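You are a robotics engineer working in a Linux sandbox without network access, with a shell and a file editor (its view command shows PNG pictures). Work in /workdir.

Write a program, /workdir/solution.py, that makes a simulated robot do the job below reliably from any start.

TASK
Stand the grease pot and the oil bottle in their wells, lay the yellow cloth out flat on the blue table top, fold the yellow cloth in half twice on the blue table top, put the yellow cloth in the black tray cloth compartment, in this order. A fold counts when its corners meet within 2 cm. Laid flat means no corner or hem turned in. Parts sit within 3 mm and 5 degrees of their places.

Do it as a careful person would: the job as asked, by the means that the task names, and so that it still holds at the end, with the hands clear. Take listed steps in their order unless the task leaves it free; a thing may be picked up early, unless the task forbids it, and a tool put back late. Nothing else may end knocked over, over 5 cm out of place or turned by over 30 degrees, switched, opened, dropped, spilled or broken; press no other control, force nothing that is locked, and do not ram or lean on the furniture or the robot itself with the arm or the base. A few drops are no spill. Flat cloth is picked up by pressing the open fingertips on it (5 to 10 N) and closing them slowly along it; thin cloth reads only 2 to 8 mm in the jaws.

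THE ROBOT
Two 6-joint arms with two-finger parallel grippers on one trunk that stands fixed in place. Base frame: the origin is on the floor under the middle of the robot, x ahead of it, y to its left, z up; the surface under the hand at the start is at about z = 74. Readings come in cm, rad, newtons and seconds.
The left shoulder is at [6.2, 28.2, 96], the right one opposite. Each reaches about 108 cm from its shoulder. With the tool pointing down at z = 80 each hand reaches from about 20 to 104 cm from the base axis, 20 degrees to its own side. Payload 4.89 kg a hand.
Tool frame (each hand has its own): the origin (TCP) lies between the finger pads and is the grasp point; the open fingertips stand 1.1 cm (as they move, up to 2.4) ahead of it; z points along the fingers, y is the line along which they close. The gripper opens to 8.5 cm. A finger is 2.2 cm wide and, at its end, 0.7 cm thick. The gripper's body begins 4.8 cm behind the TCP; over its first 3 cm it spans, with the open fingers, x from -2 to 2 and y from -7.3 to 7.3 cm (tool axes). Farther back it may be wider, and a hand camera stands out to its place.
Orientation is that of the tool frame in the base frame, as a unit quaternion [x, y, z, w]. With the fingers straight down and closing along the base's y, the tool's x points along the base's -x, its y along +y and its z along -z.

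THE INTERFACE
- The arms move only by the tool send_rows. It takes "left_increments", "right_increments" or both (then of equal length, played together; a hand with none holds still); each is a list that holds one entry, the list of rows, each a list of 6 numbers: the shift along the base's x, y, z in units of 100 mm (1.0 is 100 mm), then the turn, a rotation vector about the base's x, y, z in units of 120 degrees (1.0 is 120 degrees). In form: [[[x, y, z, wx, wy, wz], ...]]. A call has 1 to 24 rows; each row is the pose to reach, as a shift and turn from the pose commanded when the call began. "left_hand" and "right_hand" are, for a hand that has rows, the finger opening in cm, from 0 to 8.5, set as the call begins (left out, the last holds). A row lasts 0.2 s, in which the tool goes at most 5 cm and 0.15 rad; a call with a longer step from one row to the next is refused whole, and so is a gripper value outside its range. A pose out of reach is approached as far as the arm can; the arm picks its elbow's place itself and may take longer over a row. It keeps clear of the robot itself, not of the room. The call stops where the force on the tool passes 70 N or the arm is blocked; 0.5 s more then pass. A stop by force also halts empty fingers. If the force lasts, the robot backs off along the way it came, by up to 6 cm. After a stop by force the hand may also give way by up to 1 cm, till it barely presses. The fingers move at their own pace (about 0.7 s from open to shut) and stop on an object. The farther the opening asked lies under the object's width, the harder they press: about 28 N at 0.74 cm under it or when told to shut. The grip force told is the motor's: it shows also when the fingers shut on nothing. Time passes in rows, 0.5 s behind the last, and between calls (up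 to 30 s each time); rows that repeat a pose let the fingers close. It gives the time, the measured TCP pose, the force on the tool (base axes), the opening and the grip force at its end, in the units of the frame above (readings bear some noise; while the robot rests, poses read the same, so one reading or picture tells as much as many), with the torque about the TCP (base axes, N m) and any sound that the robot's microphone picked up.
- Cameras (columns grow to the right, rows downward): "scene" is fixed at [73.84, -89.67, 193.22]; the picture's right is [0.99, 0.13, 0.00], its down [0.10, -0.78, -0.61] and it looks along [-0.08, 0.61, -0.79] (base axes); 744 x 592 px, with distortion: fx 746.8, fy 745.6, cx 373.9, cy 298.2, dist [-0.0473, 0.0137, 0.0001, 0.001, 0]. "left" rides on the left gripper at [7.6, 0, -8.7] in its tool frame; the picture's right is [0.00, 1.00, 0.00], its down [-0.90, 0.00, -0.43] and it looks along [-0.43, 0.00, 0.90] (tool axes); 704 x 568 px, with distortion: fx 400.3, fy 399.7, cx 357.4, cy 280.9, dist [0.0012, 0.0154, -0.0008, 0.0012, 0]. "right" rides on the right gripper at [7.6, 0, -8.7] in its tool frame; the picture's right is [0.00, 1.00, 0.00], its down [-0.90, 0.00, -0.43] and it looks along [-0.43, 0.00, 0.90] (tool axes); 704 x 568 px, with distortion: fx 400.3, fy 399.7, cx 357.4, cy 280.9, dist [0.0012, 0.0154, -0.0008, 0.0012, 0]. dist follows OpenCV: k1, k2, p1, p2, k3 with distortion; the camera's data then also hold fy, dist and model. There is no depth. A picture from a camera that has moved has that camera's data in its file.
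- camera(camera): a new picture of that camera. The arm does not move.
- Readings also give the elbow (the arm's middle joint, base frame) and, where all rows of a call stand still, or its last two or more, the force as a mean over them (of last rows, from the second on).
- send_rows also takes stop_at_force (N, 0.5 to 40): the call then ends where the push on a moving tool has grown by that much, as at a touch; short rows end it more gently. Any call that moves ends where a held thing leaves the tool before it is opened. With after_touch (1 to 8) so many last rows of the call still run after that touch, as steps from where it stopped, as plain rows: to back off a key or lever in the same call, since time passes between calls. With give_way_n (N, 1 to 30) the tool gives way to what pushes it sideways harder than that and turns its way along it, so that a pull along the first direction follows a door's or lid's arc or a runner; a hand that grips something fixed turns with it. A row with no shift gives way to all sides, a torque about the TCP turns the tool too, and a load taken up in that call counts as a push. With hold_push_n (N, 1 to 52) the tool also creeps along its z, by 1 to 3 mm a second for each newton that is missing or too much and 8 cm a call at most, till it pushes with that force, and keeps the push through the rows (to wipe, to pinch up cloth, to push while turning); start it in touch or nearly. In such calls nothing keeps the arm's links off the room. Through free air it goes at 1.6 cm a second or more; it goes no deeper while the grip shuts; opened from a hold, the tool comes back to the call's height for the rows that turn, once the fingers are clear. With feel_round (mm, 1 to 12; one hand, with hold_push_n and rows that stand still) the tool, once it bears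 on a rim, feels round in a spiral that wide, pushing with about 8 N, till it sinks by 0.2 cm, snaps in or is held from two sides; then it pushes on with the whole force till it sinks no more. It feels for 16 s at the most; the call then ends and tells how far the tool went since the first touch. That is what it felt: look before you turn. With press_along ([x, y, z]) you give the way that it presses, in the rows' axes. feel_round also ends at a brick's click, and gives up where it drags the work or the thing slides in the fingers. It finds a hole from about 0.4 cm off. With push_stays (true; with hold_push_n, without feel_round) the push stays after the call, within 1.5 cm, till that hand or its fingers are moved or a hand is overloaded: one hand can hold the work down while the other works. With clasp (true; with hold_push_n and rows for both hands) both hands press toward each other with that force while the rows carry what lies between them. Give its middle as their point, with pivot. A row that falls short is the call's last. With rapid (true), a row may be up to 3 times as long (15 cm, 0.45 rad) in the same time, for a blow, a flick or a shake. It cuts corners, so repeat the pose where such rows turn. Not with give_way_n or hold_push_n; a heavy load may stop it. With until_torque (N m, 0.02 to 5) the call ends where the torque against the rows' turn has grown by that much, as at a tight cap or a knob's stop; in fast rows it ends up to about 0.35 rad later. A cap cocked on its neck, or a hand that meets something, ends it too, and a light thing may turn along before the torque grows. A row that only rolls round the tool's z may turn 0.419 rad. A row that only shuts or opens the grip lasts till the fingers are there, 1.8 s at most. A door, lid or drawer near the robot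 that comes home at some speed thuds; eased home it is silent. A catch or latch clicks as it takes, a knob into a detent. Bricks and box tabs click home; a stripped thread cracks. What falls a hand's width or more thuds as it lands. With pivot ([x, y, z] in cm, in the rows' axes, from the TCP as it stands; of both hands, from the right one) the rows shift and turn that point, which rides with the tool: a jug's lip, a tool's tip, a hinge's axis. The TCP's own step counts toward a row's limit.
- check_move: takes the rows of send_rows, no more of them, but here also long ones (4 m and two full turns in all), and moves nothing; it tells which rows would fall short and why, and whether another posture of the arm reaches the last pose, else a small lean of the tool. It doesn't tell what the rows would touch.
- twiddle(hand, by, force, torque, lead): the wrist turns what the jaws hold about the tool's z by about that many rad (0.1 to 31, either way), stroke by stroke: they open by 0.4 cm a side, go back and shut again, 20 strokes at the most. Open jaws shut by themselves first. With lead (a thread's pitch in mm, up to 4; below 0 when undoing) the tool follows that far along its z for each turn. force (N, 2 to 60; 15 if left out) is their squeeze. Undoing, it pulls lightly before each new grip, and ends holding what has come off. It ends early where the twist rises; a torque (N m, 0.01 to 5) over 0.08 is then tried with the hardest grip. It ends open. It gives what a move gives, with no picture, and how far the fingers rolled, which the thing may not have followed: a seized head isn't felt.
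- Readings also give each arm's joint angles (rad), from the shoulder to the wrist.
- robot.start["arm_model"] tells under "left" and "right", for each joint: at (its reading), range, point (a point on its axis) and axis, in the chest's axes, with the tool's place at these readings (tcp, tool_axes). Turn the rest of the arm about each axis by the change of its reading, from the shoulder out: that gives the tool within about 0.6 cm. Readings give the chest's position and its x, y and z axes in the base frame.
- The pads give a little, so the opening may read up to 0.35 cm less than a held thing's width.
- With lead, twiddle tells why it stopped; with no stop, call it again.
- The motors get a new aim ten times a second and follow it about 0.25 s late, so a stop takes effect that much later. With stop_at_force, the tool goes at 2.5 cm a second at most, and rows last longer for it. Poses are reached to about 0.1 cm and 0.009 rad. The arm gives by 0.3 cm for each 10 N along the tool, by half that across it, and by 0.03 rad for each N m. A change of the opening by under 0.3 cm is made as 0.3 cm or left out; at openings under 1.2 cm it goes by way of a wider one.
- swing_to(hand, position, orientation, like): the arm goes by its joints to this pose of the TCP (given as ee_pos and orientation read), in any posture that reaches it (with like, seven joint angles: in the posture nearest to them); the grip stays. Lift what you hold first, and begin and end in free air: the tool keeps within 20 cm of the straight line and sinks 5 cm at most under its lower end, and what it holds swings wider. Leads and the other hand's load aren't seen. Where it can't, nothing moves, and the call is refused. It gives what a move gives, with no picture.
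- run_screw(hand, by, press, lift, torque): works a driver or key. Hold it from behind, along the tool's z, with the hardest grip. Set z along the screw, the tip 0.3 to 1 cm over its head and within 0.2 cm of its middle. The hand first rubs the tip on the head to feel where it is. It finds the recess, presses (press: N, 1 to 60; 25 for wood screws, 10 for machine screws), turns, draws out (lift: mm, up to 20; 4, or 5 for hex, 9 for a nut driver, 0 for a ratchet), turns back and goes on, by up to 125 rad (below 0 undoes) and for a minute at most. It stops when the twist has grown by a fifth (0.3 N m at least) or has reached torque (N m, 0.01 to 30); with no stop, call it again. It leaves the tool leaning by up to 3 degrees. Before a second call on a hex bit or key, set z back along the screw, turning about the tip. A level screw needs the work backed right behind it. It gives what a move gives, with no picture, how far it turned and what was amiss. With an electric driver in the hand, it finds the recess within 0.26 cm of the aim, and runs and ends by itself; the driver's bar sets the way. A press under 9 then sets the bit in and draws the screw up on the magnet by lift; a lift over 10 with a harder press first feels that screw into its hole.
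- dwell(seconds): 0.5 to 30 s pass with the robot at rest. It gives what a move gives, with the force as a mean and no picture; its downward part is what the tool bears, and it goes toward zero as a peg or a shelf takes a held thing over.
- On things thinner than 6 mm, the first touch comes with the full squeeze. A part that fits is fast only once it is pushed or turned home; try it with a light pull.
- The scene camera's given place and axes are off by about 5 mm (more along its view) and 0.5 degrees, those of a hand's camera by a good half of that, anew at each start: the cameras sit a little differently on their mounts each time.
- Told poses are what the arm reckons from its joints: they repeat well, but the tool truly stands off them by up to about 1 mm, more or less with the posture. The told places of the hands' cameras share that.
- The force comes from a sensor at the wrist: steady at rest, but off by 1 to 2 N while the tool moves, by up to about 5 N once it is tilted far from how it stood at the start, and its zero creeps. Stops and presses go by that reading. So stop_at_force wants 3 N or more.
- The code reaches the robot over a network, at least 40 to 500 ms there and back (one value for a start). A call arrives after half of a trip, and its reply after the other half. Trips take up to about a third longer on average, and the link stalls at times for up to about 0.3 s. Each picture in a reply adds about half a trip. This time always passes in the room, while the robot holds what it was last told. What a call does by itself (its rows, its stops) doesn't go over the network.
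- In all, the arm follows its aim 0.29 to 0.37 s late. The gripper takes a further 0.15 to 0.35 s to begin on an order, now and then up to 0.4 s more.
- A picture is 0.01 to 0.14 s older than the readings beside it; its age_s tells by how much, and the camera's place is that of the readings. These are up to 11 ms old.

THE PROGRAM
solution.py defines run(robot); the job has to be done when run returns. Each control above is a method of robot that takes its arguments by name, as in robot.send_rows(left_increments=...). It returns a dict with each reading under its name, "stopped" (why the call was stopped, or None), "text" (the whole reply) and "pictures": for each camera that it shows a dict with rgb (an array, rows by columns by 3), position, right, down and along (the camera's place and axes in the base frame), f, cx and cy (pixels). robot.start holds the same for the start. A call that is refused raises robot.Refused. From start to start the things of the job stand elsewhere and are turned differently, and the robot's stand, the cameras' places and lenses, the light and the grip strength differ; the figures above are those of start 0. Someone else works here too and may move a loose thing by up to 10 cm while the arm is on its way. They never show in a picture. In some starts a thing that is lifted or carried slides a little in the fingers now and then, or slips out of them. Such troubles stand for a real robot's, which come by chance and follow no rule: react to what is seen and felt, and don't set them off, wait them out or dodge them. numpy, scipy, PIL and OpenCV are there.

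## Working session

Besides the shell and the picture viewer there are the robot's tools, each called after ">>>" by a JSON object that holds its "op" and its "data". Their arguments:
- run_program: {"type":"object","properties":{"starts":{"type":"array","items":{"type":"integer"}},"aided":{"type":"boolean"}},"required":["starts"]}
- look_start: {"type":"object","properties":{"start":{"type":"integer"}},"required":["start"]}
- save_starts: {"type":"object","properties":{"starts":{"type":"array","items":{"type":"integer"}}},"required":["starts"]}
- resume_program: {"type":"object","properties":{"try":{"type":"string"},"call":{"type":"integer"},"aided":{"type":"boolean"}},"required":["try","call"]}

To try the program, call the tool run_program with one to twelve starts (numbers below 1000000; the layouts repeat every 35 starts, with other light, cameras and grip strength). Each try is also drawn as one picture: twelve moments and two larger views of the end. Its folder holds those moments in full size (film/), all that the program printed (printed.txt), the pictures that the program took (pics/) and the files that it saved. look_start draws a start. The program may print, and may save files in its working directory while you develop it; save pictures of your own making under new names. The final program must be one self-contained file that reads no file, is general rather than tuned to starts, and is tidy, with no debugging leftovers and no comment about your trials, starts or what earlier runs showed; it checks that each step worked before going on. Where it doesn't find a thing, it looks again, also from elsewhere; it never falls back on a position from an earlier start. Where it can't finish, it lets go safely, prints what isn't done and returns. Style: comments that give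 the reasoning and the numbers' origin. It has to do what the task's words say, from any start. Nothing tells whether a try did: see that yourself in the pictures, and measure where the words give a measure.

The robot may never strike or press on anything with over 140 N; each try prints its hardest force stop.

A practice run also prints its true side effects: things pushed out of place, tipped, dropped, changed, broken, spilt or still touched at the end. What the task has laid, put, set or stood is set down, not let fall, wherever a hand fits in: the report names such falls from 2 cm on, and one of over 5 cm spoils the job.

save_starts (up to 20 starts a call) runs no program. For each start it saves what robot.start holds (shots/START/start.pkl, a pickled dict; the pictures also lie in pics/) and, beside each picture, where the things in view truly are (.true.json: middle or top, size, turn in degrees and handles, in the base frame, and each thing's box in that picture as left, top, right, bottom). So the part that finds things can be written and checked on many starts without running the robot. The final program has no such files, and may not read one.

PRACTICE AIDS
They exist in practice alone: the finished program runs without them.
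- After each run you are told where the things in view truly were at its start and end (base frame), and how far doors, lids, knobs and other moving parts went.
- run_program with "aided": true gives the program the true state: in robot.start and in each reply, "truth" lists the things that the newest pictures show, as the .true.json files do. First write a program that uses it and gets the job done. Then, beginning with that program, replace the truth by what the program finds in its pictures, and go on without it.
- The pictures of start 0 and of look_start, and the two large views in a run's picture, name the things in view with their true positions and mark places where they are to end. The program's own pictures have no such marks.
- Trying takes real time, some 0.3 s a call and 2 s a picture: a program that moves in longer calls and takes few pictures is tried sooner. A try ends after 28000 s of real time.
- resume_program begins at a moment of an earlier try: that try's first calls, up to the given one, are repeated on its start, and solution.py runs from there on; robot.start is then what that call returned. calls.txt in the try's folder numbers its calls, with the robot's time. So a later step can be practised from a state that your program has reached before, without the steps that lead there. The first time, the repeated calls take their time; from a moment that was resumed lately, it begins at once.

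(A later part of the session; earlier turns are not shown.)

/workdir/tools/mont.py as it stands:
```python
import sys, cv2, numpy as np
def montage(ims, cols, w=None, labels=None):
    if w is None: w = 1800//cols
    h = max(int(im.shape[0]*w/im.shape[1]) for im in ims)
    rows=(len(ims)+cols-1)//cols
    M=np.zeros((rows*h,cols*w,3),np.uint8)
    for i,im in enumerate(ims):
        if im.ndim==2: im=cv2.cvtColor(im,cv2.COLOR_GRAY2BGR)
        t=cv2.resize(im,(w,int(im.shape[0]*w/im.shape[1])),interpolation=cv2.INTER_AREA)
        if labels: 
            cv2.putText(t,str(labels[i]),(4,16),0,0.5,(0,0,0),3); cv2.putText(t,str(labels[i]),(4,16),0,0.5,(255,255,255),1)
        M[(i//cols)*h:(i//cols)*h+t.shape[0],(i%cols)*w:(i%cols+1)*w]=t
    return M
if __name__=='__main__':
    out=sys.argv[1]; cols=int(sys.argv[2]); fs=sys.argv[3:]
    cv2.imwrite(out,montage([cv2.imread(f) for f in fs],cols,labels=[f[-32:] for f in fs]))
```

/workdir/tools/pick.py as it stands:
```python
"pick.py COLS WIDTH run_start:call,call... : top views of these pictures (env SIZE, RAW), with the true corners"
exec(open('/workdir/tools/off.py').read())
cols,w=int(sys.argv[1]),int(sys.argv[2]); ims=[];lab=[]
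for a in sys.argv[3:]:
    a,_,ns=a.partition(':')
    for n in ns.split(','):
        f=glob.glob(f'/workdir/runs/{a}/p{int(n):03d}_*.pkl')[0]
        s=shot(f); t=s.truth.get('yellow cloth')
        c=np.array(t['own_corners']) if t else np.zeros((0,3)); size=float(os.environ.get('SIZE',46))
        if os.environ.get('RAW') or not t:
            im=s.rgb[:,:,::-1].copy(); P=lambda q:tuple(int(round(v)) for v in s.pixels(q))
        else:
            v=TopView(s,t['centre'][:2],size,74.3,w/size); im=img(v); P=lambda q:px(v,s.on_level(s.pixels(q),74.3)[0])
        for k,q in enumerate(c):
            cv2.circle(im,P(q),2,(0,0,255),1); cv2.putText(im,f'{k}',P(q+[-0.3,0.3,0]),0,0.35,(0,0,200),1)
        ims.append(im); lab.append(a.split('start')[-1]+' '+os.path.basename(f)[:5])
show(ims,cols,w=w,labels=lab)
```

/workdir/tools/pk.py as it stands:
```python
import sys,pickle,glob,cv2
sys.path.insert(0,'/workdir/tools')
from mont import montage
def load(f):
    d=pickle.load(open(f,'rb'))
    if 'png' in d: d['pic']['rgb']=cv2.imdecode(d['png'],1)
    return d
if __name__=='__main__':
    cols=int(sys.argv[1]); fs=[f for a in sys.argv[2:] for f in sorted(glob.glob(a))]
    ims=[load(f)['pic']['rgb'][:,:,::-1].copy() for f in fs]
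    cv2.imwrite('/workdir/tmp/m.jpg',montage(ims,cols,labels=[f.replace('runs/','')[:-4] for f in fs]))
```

View /workdir/tmp/m1.jpg

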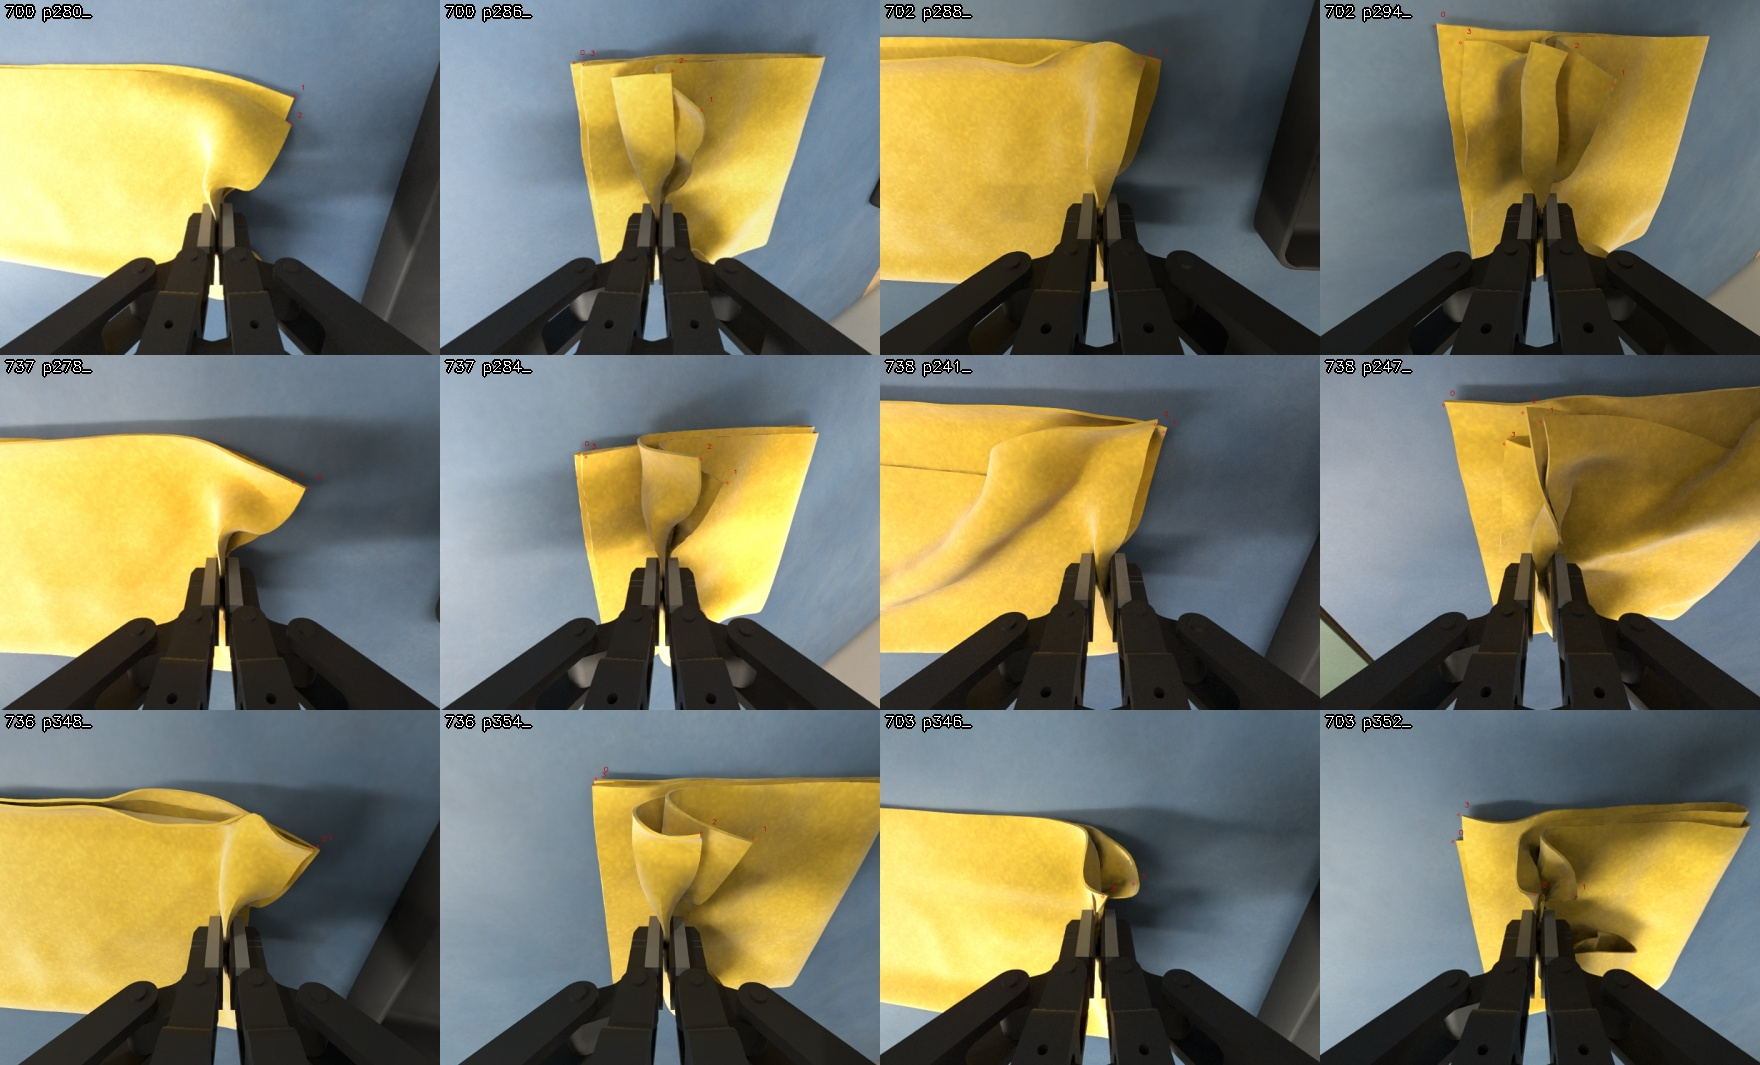

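View /workdir/tmp/m.jpg

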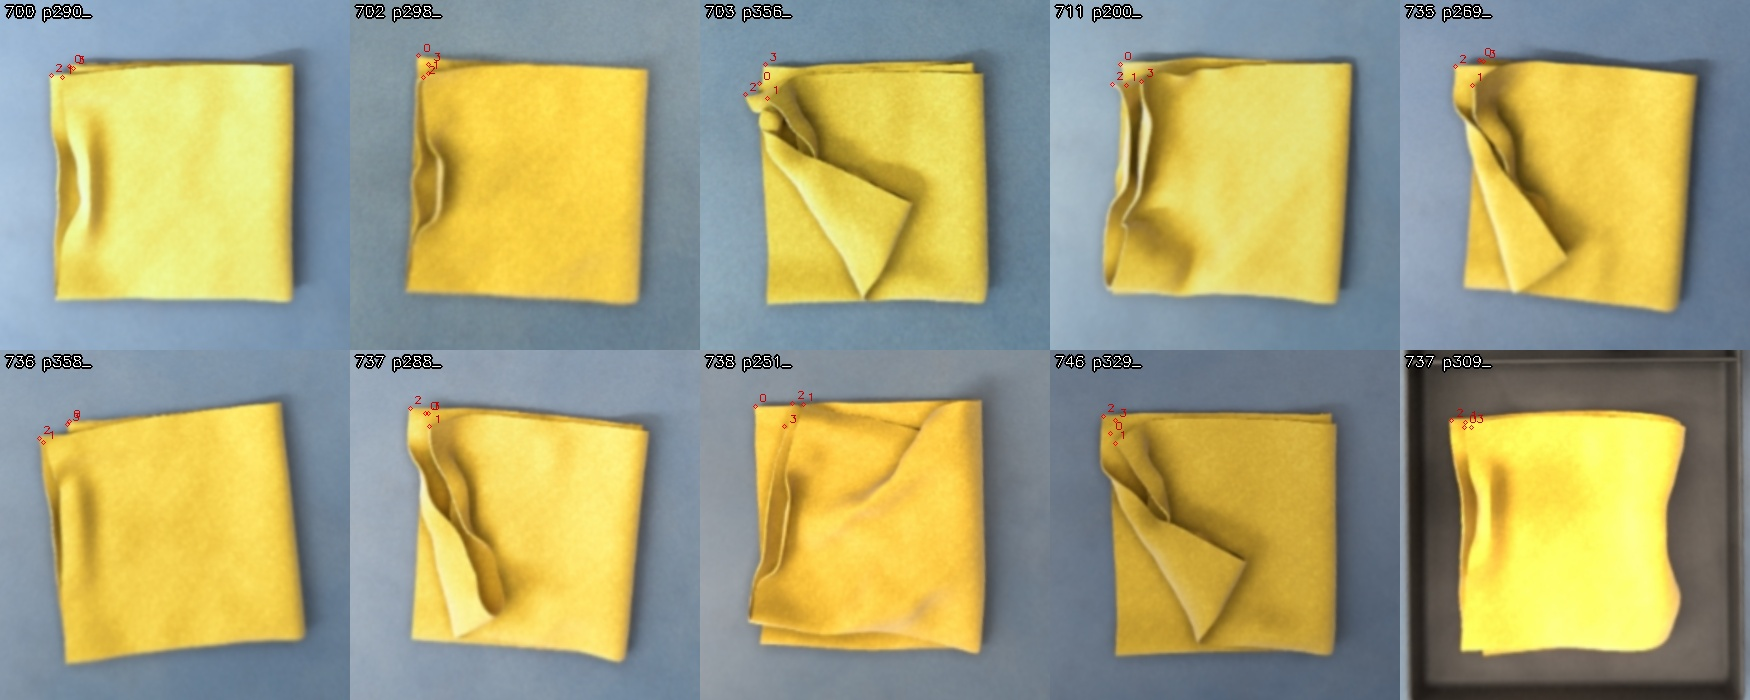

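```bash
cd /workdir && RAW=1 python3 tools/pick.py 4 420 063_start702:241 063_start711:173 063_start738:194 063_start700:233 063_start702:246 063_start711:178 063_start738:199 063_start700:238; for s in 702:239,246 738:192,199 700:231,238; do d=runs/063_start${s%%:*}; r=${s##*:}; awk -v a=${r%%,*} -v b=${r##*,} '/^   #/{n=substr($1,2)+0} n>=a-2&&n<=b' $d/log.txt | sed 's/, /,/g; s/  */ /g' | cut -c1-210 | grep -v PINCH; done
```

```text
 #237 [ 670] t=460.0 n=1 {'left': 0,'right': 0} l [73.96,-0.4,74.02,-1.63,0.0,-0.0] F[-2.5,-0.8,7.9] g0.21/42.3 | r [72.45,-22.96,74.14,1.51,0.0,0.0] F[0.0,1.6,6.1] g0.21/41.5 
 #238 [ 677] t=462.6 n=8 l [74.03,-0.43,75.18,-1.63,0.0,-0.0] F[0.2,-0.5,0.1] g0.21/41.4 | r [72.45,-22.98,75.35,1.51,0.0,0.0] F[0.4,-0.4,-0.8] g0.21/41.8 
 #239 [ 691] t=467.6 n=20 l [51.75,0.75,80.34,-1.62,0.32,-0.01] F[0.0,-0.5,0.3] g0.21/41.9 | r [50.82,-21.76,80.17,1.52,0.31,-0.02] F[-0.5,-0.4,-0.1] g0.21/41.2 
 #240 PIC left shift_of-carry_over-see_to_cloth ([[44.2,-25.7,75.5],[45.2,5.9,74.1],[50.5,3.3,81.4],[50.0,-24.8,81.8]],0.51,81.9)
SHIFT left [-1.27 0.64] True
 #241 PIC right shift_of-carry_over-see_to_cloth ([[44.2,-25.7,75.5],[45.2,5.9,74.1],[50.5,3.3,81.4],[50.0,-24.8,81.8]],0.51,81.9)
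SHIFT right [-1.12 -0.03] True
 #242 [ 703] t=471.0 n=7 l [47.55,1.23,76.25,-1.62,0.4,-0.02] F[-0.8,-1.0,0.5] g0.21/41.9 | r [46.73,-21.08,76.31,1.52,0.4,-0.02] F[0.0,-0.7,-0.2] g0.21/41.5 
HELD [(0.21,[-0.8,-1.0,0.5]),(0.21,[0.0,-0.7,-0.2])]
 #243 [ 708] t=472.6 n=1 {'left': 2.5,'right': 2.5} l [47.54,1.23,76.26,-1.62,0.4,-0.02] F[-0.7,-0.9,0.2] g2.53/0.0 | r [46.72,-21.09,76.3,1.52,0.4,-0.02] F[0.1,-0.5,-0.6] g2.53/0.2 
 #244 [ 712] t=474.9 n=7 l [44.05,1.44,82.28,-1.62,0.4,-0.02] F[-0.5,-0.8,0.0] g2.53/0.2 | r [43.25,-20.9,82.27,1.52,0.4,-0.02] F[-0.9,-1.2,-1.1] g2.53/0.1 
 #245 [ 714] t=479.1 n=16 {'right': 8.5} r [48.62,-10.38,100.88,-0.01,0.0,-0.01] F[-0.2,-0.6,-0.1] g8.51/0.0 | l [35.01,51.87,111.98,0.3,-0.0,-0.0] F[0.2,-0.4,1.0] g2.53/0.0 
 #246 PIC right find_cloth-find_folded ([[44.0,-25.7,75.4],[45.2,5.9,74.1],[45.5,4.7,74.3],[44.1,-23.8,75.5]],0.5,75.8)
RIDGE carried2 8 0
FOLD1 carried2 T-B [ 0.3 -1.2 0.2] [0.1 1.9 0.1] z [0. 1.3]
SMOOTH 4
 #190 [ 480] t=342.9 n=1 {'left': 0,'right': 0} l [74.2,-7.12,74.15,-1.54,0.0,-0.01] F[-0.3,-1.7,4.3] g0.33/2.4 | r [75.27,-36.14,74.11,1.6,0.0,-0.0] F[-1.9,-0.4,8.4] g0.48/1.8 
 #191 [ 486] t=345.2 n=8 l [74.19,-7.05,75.32,-1.54,-0.0,-0.0] F[-1.1,0.0,0.0] g0.21/21.5 | r [75.27,-36.14,75.24,1.6,0.0,-0.0] F[-0.5,-0.2,-0.2] g0.12/21.6 
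 #192 [ 499] t=350.0 n=20 l [52.99,-7.86,80.23,-1.54,0.16,0.0] F[-0.2,-0.4,0.1] g0.21/21.8 | r [52.88,-36.67,80.52,1.6,0.16,0.0] F[1.1,0.3,0.5] g0.12/21.7 
 #193 PIC left shift_of-carry_over-see_to_cloth ([[45.9,-38.3,74.9],[46.7,-6.6,75.6],[53.0,-7.2,80.0],[52.8,-35.7,80.7]],0.55,80.8)
SHIFT left [-0.78 0.43] True
 #194 PIC right shift_of-carry_over-see_to_cloth ([[45.9,-38.3,74.9],[46.7,-6.6,75.6],[53.0,-7.2,80.0],[52.8,-35.7,80.7]],0.55,80.8)
SHIFT right [-0.82 -0.02] True
 #195 [ 510] t=352.8 n=7 l [48.47,-7.85,76.52,-1.55,0.2,0.01] F[0.2,-1.0,-0.1] g0.21/22.0 | r [48.1,-36.44,76.51,1.6,0.2,0.01] F[0.1,0.3,0.0] g0.12/21.6 
HELD [(0.21,[0.2,-1.0,-0.1]),(0.12,[0.1,0.3,0.0])]
 #196 [ 514] t=354.6 n=1 {'left': 2.5,'right': 2.5} l [48.46,-7.84,76.51,-1.55,0.2,0.01] F[0.0,-0.8,-0.1] g2.52/0.0 | r [48.1,-36.44,76.52,1.6,0.2,0.01] F[0.0,0.5,0.1] g2.52/0.1 
 #197 [ 516] t=356.8 n=7 l [44.89,-7.94,82.54,-1.55,0.2,0.01] F[0.5,-1.3,-0.8] g2.52/0.0 | r [44.58,-36.56,82.58,1.6,0.2,0.01] F[0.0,0.0,-0.2] g2.52/0.1 
 #198 [ 519] t=360.8 n=16 {'right': 8.5} r [50.17,-22.33,100.82,0.0,0.01,-0.0] F[-0.4,-0.2,0.0] g8.52/0.1 | l [34.97,51.92,112.0,0.3,0.01,-0.01] F[-0.7,-0.3,0.3] g2.52/0.0 
 #199 PIC right find_cloth-find_folded ([[45.9,-38.3,74.9],[46.6,-6.6,75.6],[47.2,-7.0,75.2],[47.3,-36.0,74.3]],0.51,76.7)
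RIDGE carried2 292 75
FOLD1 carried2 T-B [ 0.6 -0.4 -0.4] [ 1.4 2.3 -0.6] z [1.5 0.8]
SMOOTH 4
 #229 [ 631] t=463.9 n=1 {'left': 0,'right': 0} l [73.9,4.14,74.08,-1.57,0.0,-0.0] F[-0.4,-0.1,6.8] g0.32/8.4 | r [73.26,-25.0,74.08,1.57,0.0,-0.0] F[-0.6,0.4,6.1] g0.28/9.2 
 #230 [ 637] t=466.5 n=8 l [73.91,4.2,75.26,-1.57,0.0,0.0] F[0.7,0.6,0.2] g0.21/4.2 | r [73.33,-24.97,75.31,1.57,-0.0,-0.0] F[-0.5,-0.8,-0.5] g0.28/8.6 
 #231 [ 651] t=471.5 n=20 l [51.88,3.93,80.29,-1.57,0.32,-0.0] F[1.1,1.3,0.5] g0.21/3.9 | r [51.44,-24.84,80.28,1.57,0.32,-0.0] F[-0.1,-0.1,0.9] g0.28/8.6 
 #232 PIC left shift_of-carry_over-see_to_cloth ([[44.2,-26.6,74.5],[44.5,5.2,74.9],[51.5,5.0,81.3],[51.5,-26.1,80.3]],0.55,81.5)
SHIFT left [-0.4 0.03] True
 #233 PIC right shift_of-carry_over-see_to_cloth ([[44.2,-26.6,74.5],[44.5,5.2,74.9],[51.6,5.0,81.3],[51.5,-26.1,80.3]],0.55,81.5)
SHIFT right [-0.7 0.38] True
 #234 [ 666] t=475.2 n=7 l [46.9,3.75,76.24,-1.57,0.4,-0.0] F[1.3,1.0,-0.2] g0.21/4.7 | r [46.65,-25.04,76.27,1.57,0.4,0.0] F[-0.1,-0.4,0.5] g0.28/9.2 
HELD [(0.21,[1.3,1.0,-0.2]),(0.28,[-0.1,-0.4,0.5])]
 #235 [ 671] t=477.1 n=1 {'left': 2.5,'right': 2.5} l [46.87,3.76,76.25,-1.57,0.4,-0.01] F[1.4,0.7,-0.4] g2.52/0.1 | r [46.64,-25.05,76.29,1.57,0.4,0.0] F[-0.3,-0.6,0.6] g2.48/0.0 
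 #236 [ 675] t=479.5 n=7 l [43.37,3.78,82.22,-1.57,0.4,-0.01] F[0.6,0.4,-0.2] g2.48/0.1 | r [43.12,-25.05,82.27,1.57,0.4,0.0] F[-0.2,-0.6,-0.1] g2.48/0.0 
 #237 [ 678] t=483.7 n=16 {'right': 8.5} r [49.01,-10.45,100.85,0.0,0.01,-0.0] F[-0.7,-1.4,-0.9] g8.5/0.0 | l [34.93,51.94,111.98,0.3,-0.0,-0.0] F[0.5,1.2,0.2] g2.48/0.1 
 #238 PIC right find_cloth-find_folded ([[44.2,-26.5,74.8],[44.4,5.2,74.9],[44.7,5.0,75.2],[45.5,-26.2,75.8]],0.51,75.8)
RIDGE carried2 0 0
FOLD1 carried2 T-B [ 0.3 -0.2 0.3] [1.3 0.3 1. ] z [0.8 0.7]
SMOOTH 4
```

View /workdir/tmp/m.jpg

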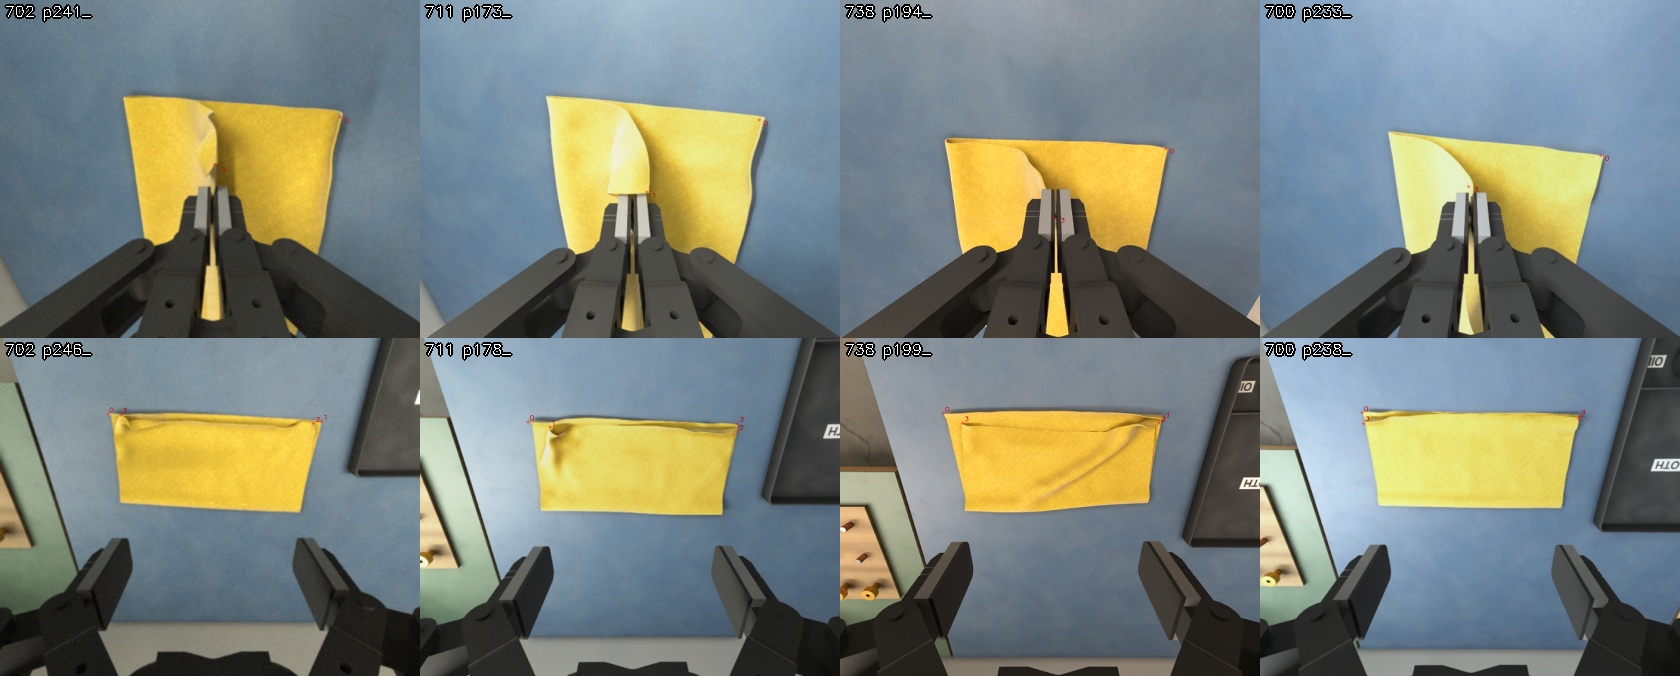

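```bash
cd /workdir && RAW=1 python3 tools/pick.py 4 420 063_start702:292 063_start738:245 063_start700:284 063_start736:352 && for s in 702 738 700 736; do grep "FOLD plan" runs/063_start$s/log.txt | tail -1; done; python3 - <<'EOF'
exec(open('/workdir/tools/off.py').read())
import cv2
ims=[]
for a in ('063_start700/p282','063_start702/p290','063_start738/p243','063_start703/p348'):
    f=glob.glob(f'/workdir/runs/{a}*')[0]; d=load(f); im=d['pic']['rgb'][:,:,::-1]
    c=np.array([t for t in d['truth'] if t['name']=='yellow cloth'][0]['centre']); P=d['pic']
    v=(c-P['position'])@np.array([P['right'],P['down'],P['along']]).T; u=(v[:2]/v[2]*P['f']+[P['cx'],P['cy']]).astype(int)
    ims.append(cv2.resize(im[u[1]-80:u[1]+60,u[0]-90:u[0]+90].copy(),(420,327)))
a=cv2.imread('/workdir/tmp/m.jpg'); b=np.hstack(ims); cv2.imwrite('/workdir/tmp/m.jpg',np.vstack([a[:,:b.shape[1]],b[:,:a.shape[1]]]))
EOF
```

```text
FOLD plan ['left'] 0.6 [[-0.04, -0.0, -0.08]] [[0.07, 0.53]]
FOLD plan ['left'] 0.6 [[0.01, 0.0, -0.08]] [[0.26, 0.16]]
FOLD plan ['left'] 0.6 [[-0.01, -0.0, -0.2]] [[0.07, 0.5]]
FOLD plan ['left'] 0.6 [[0.13, 0.01, -0.08]] [[0.15, 0.22]]
```

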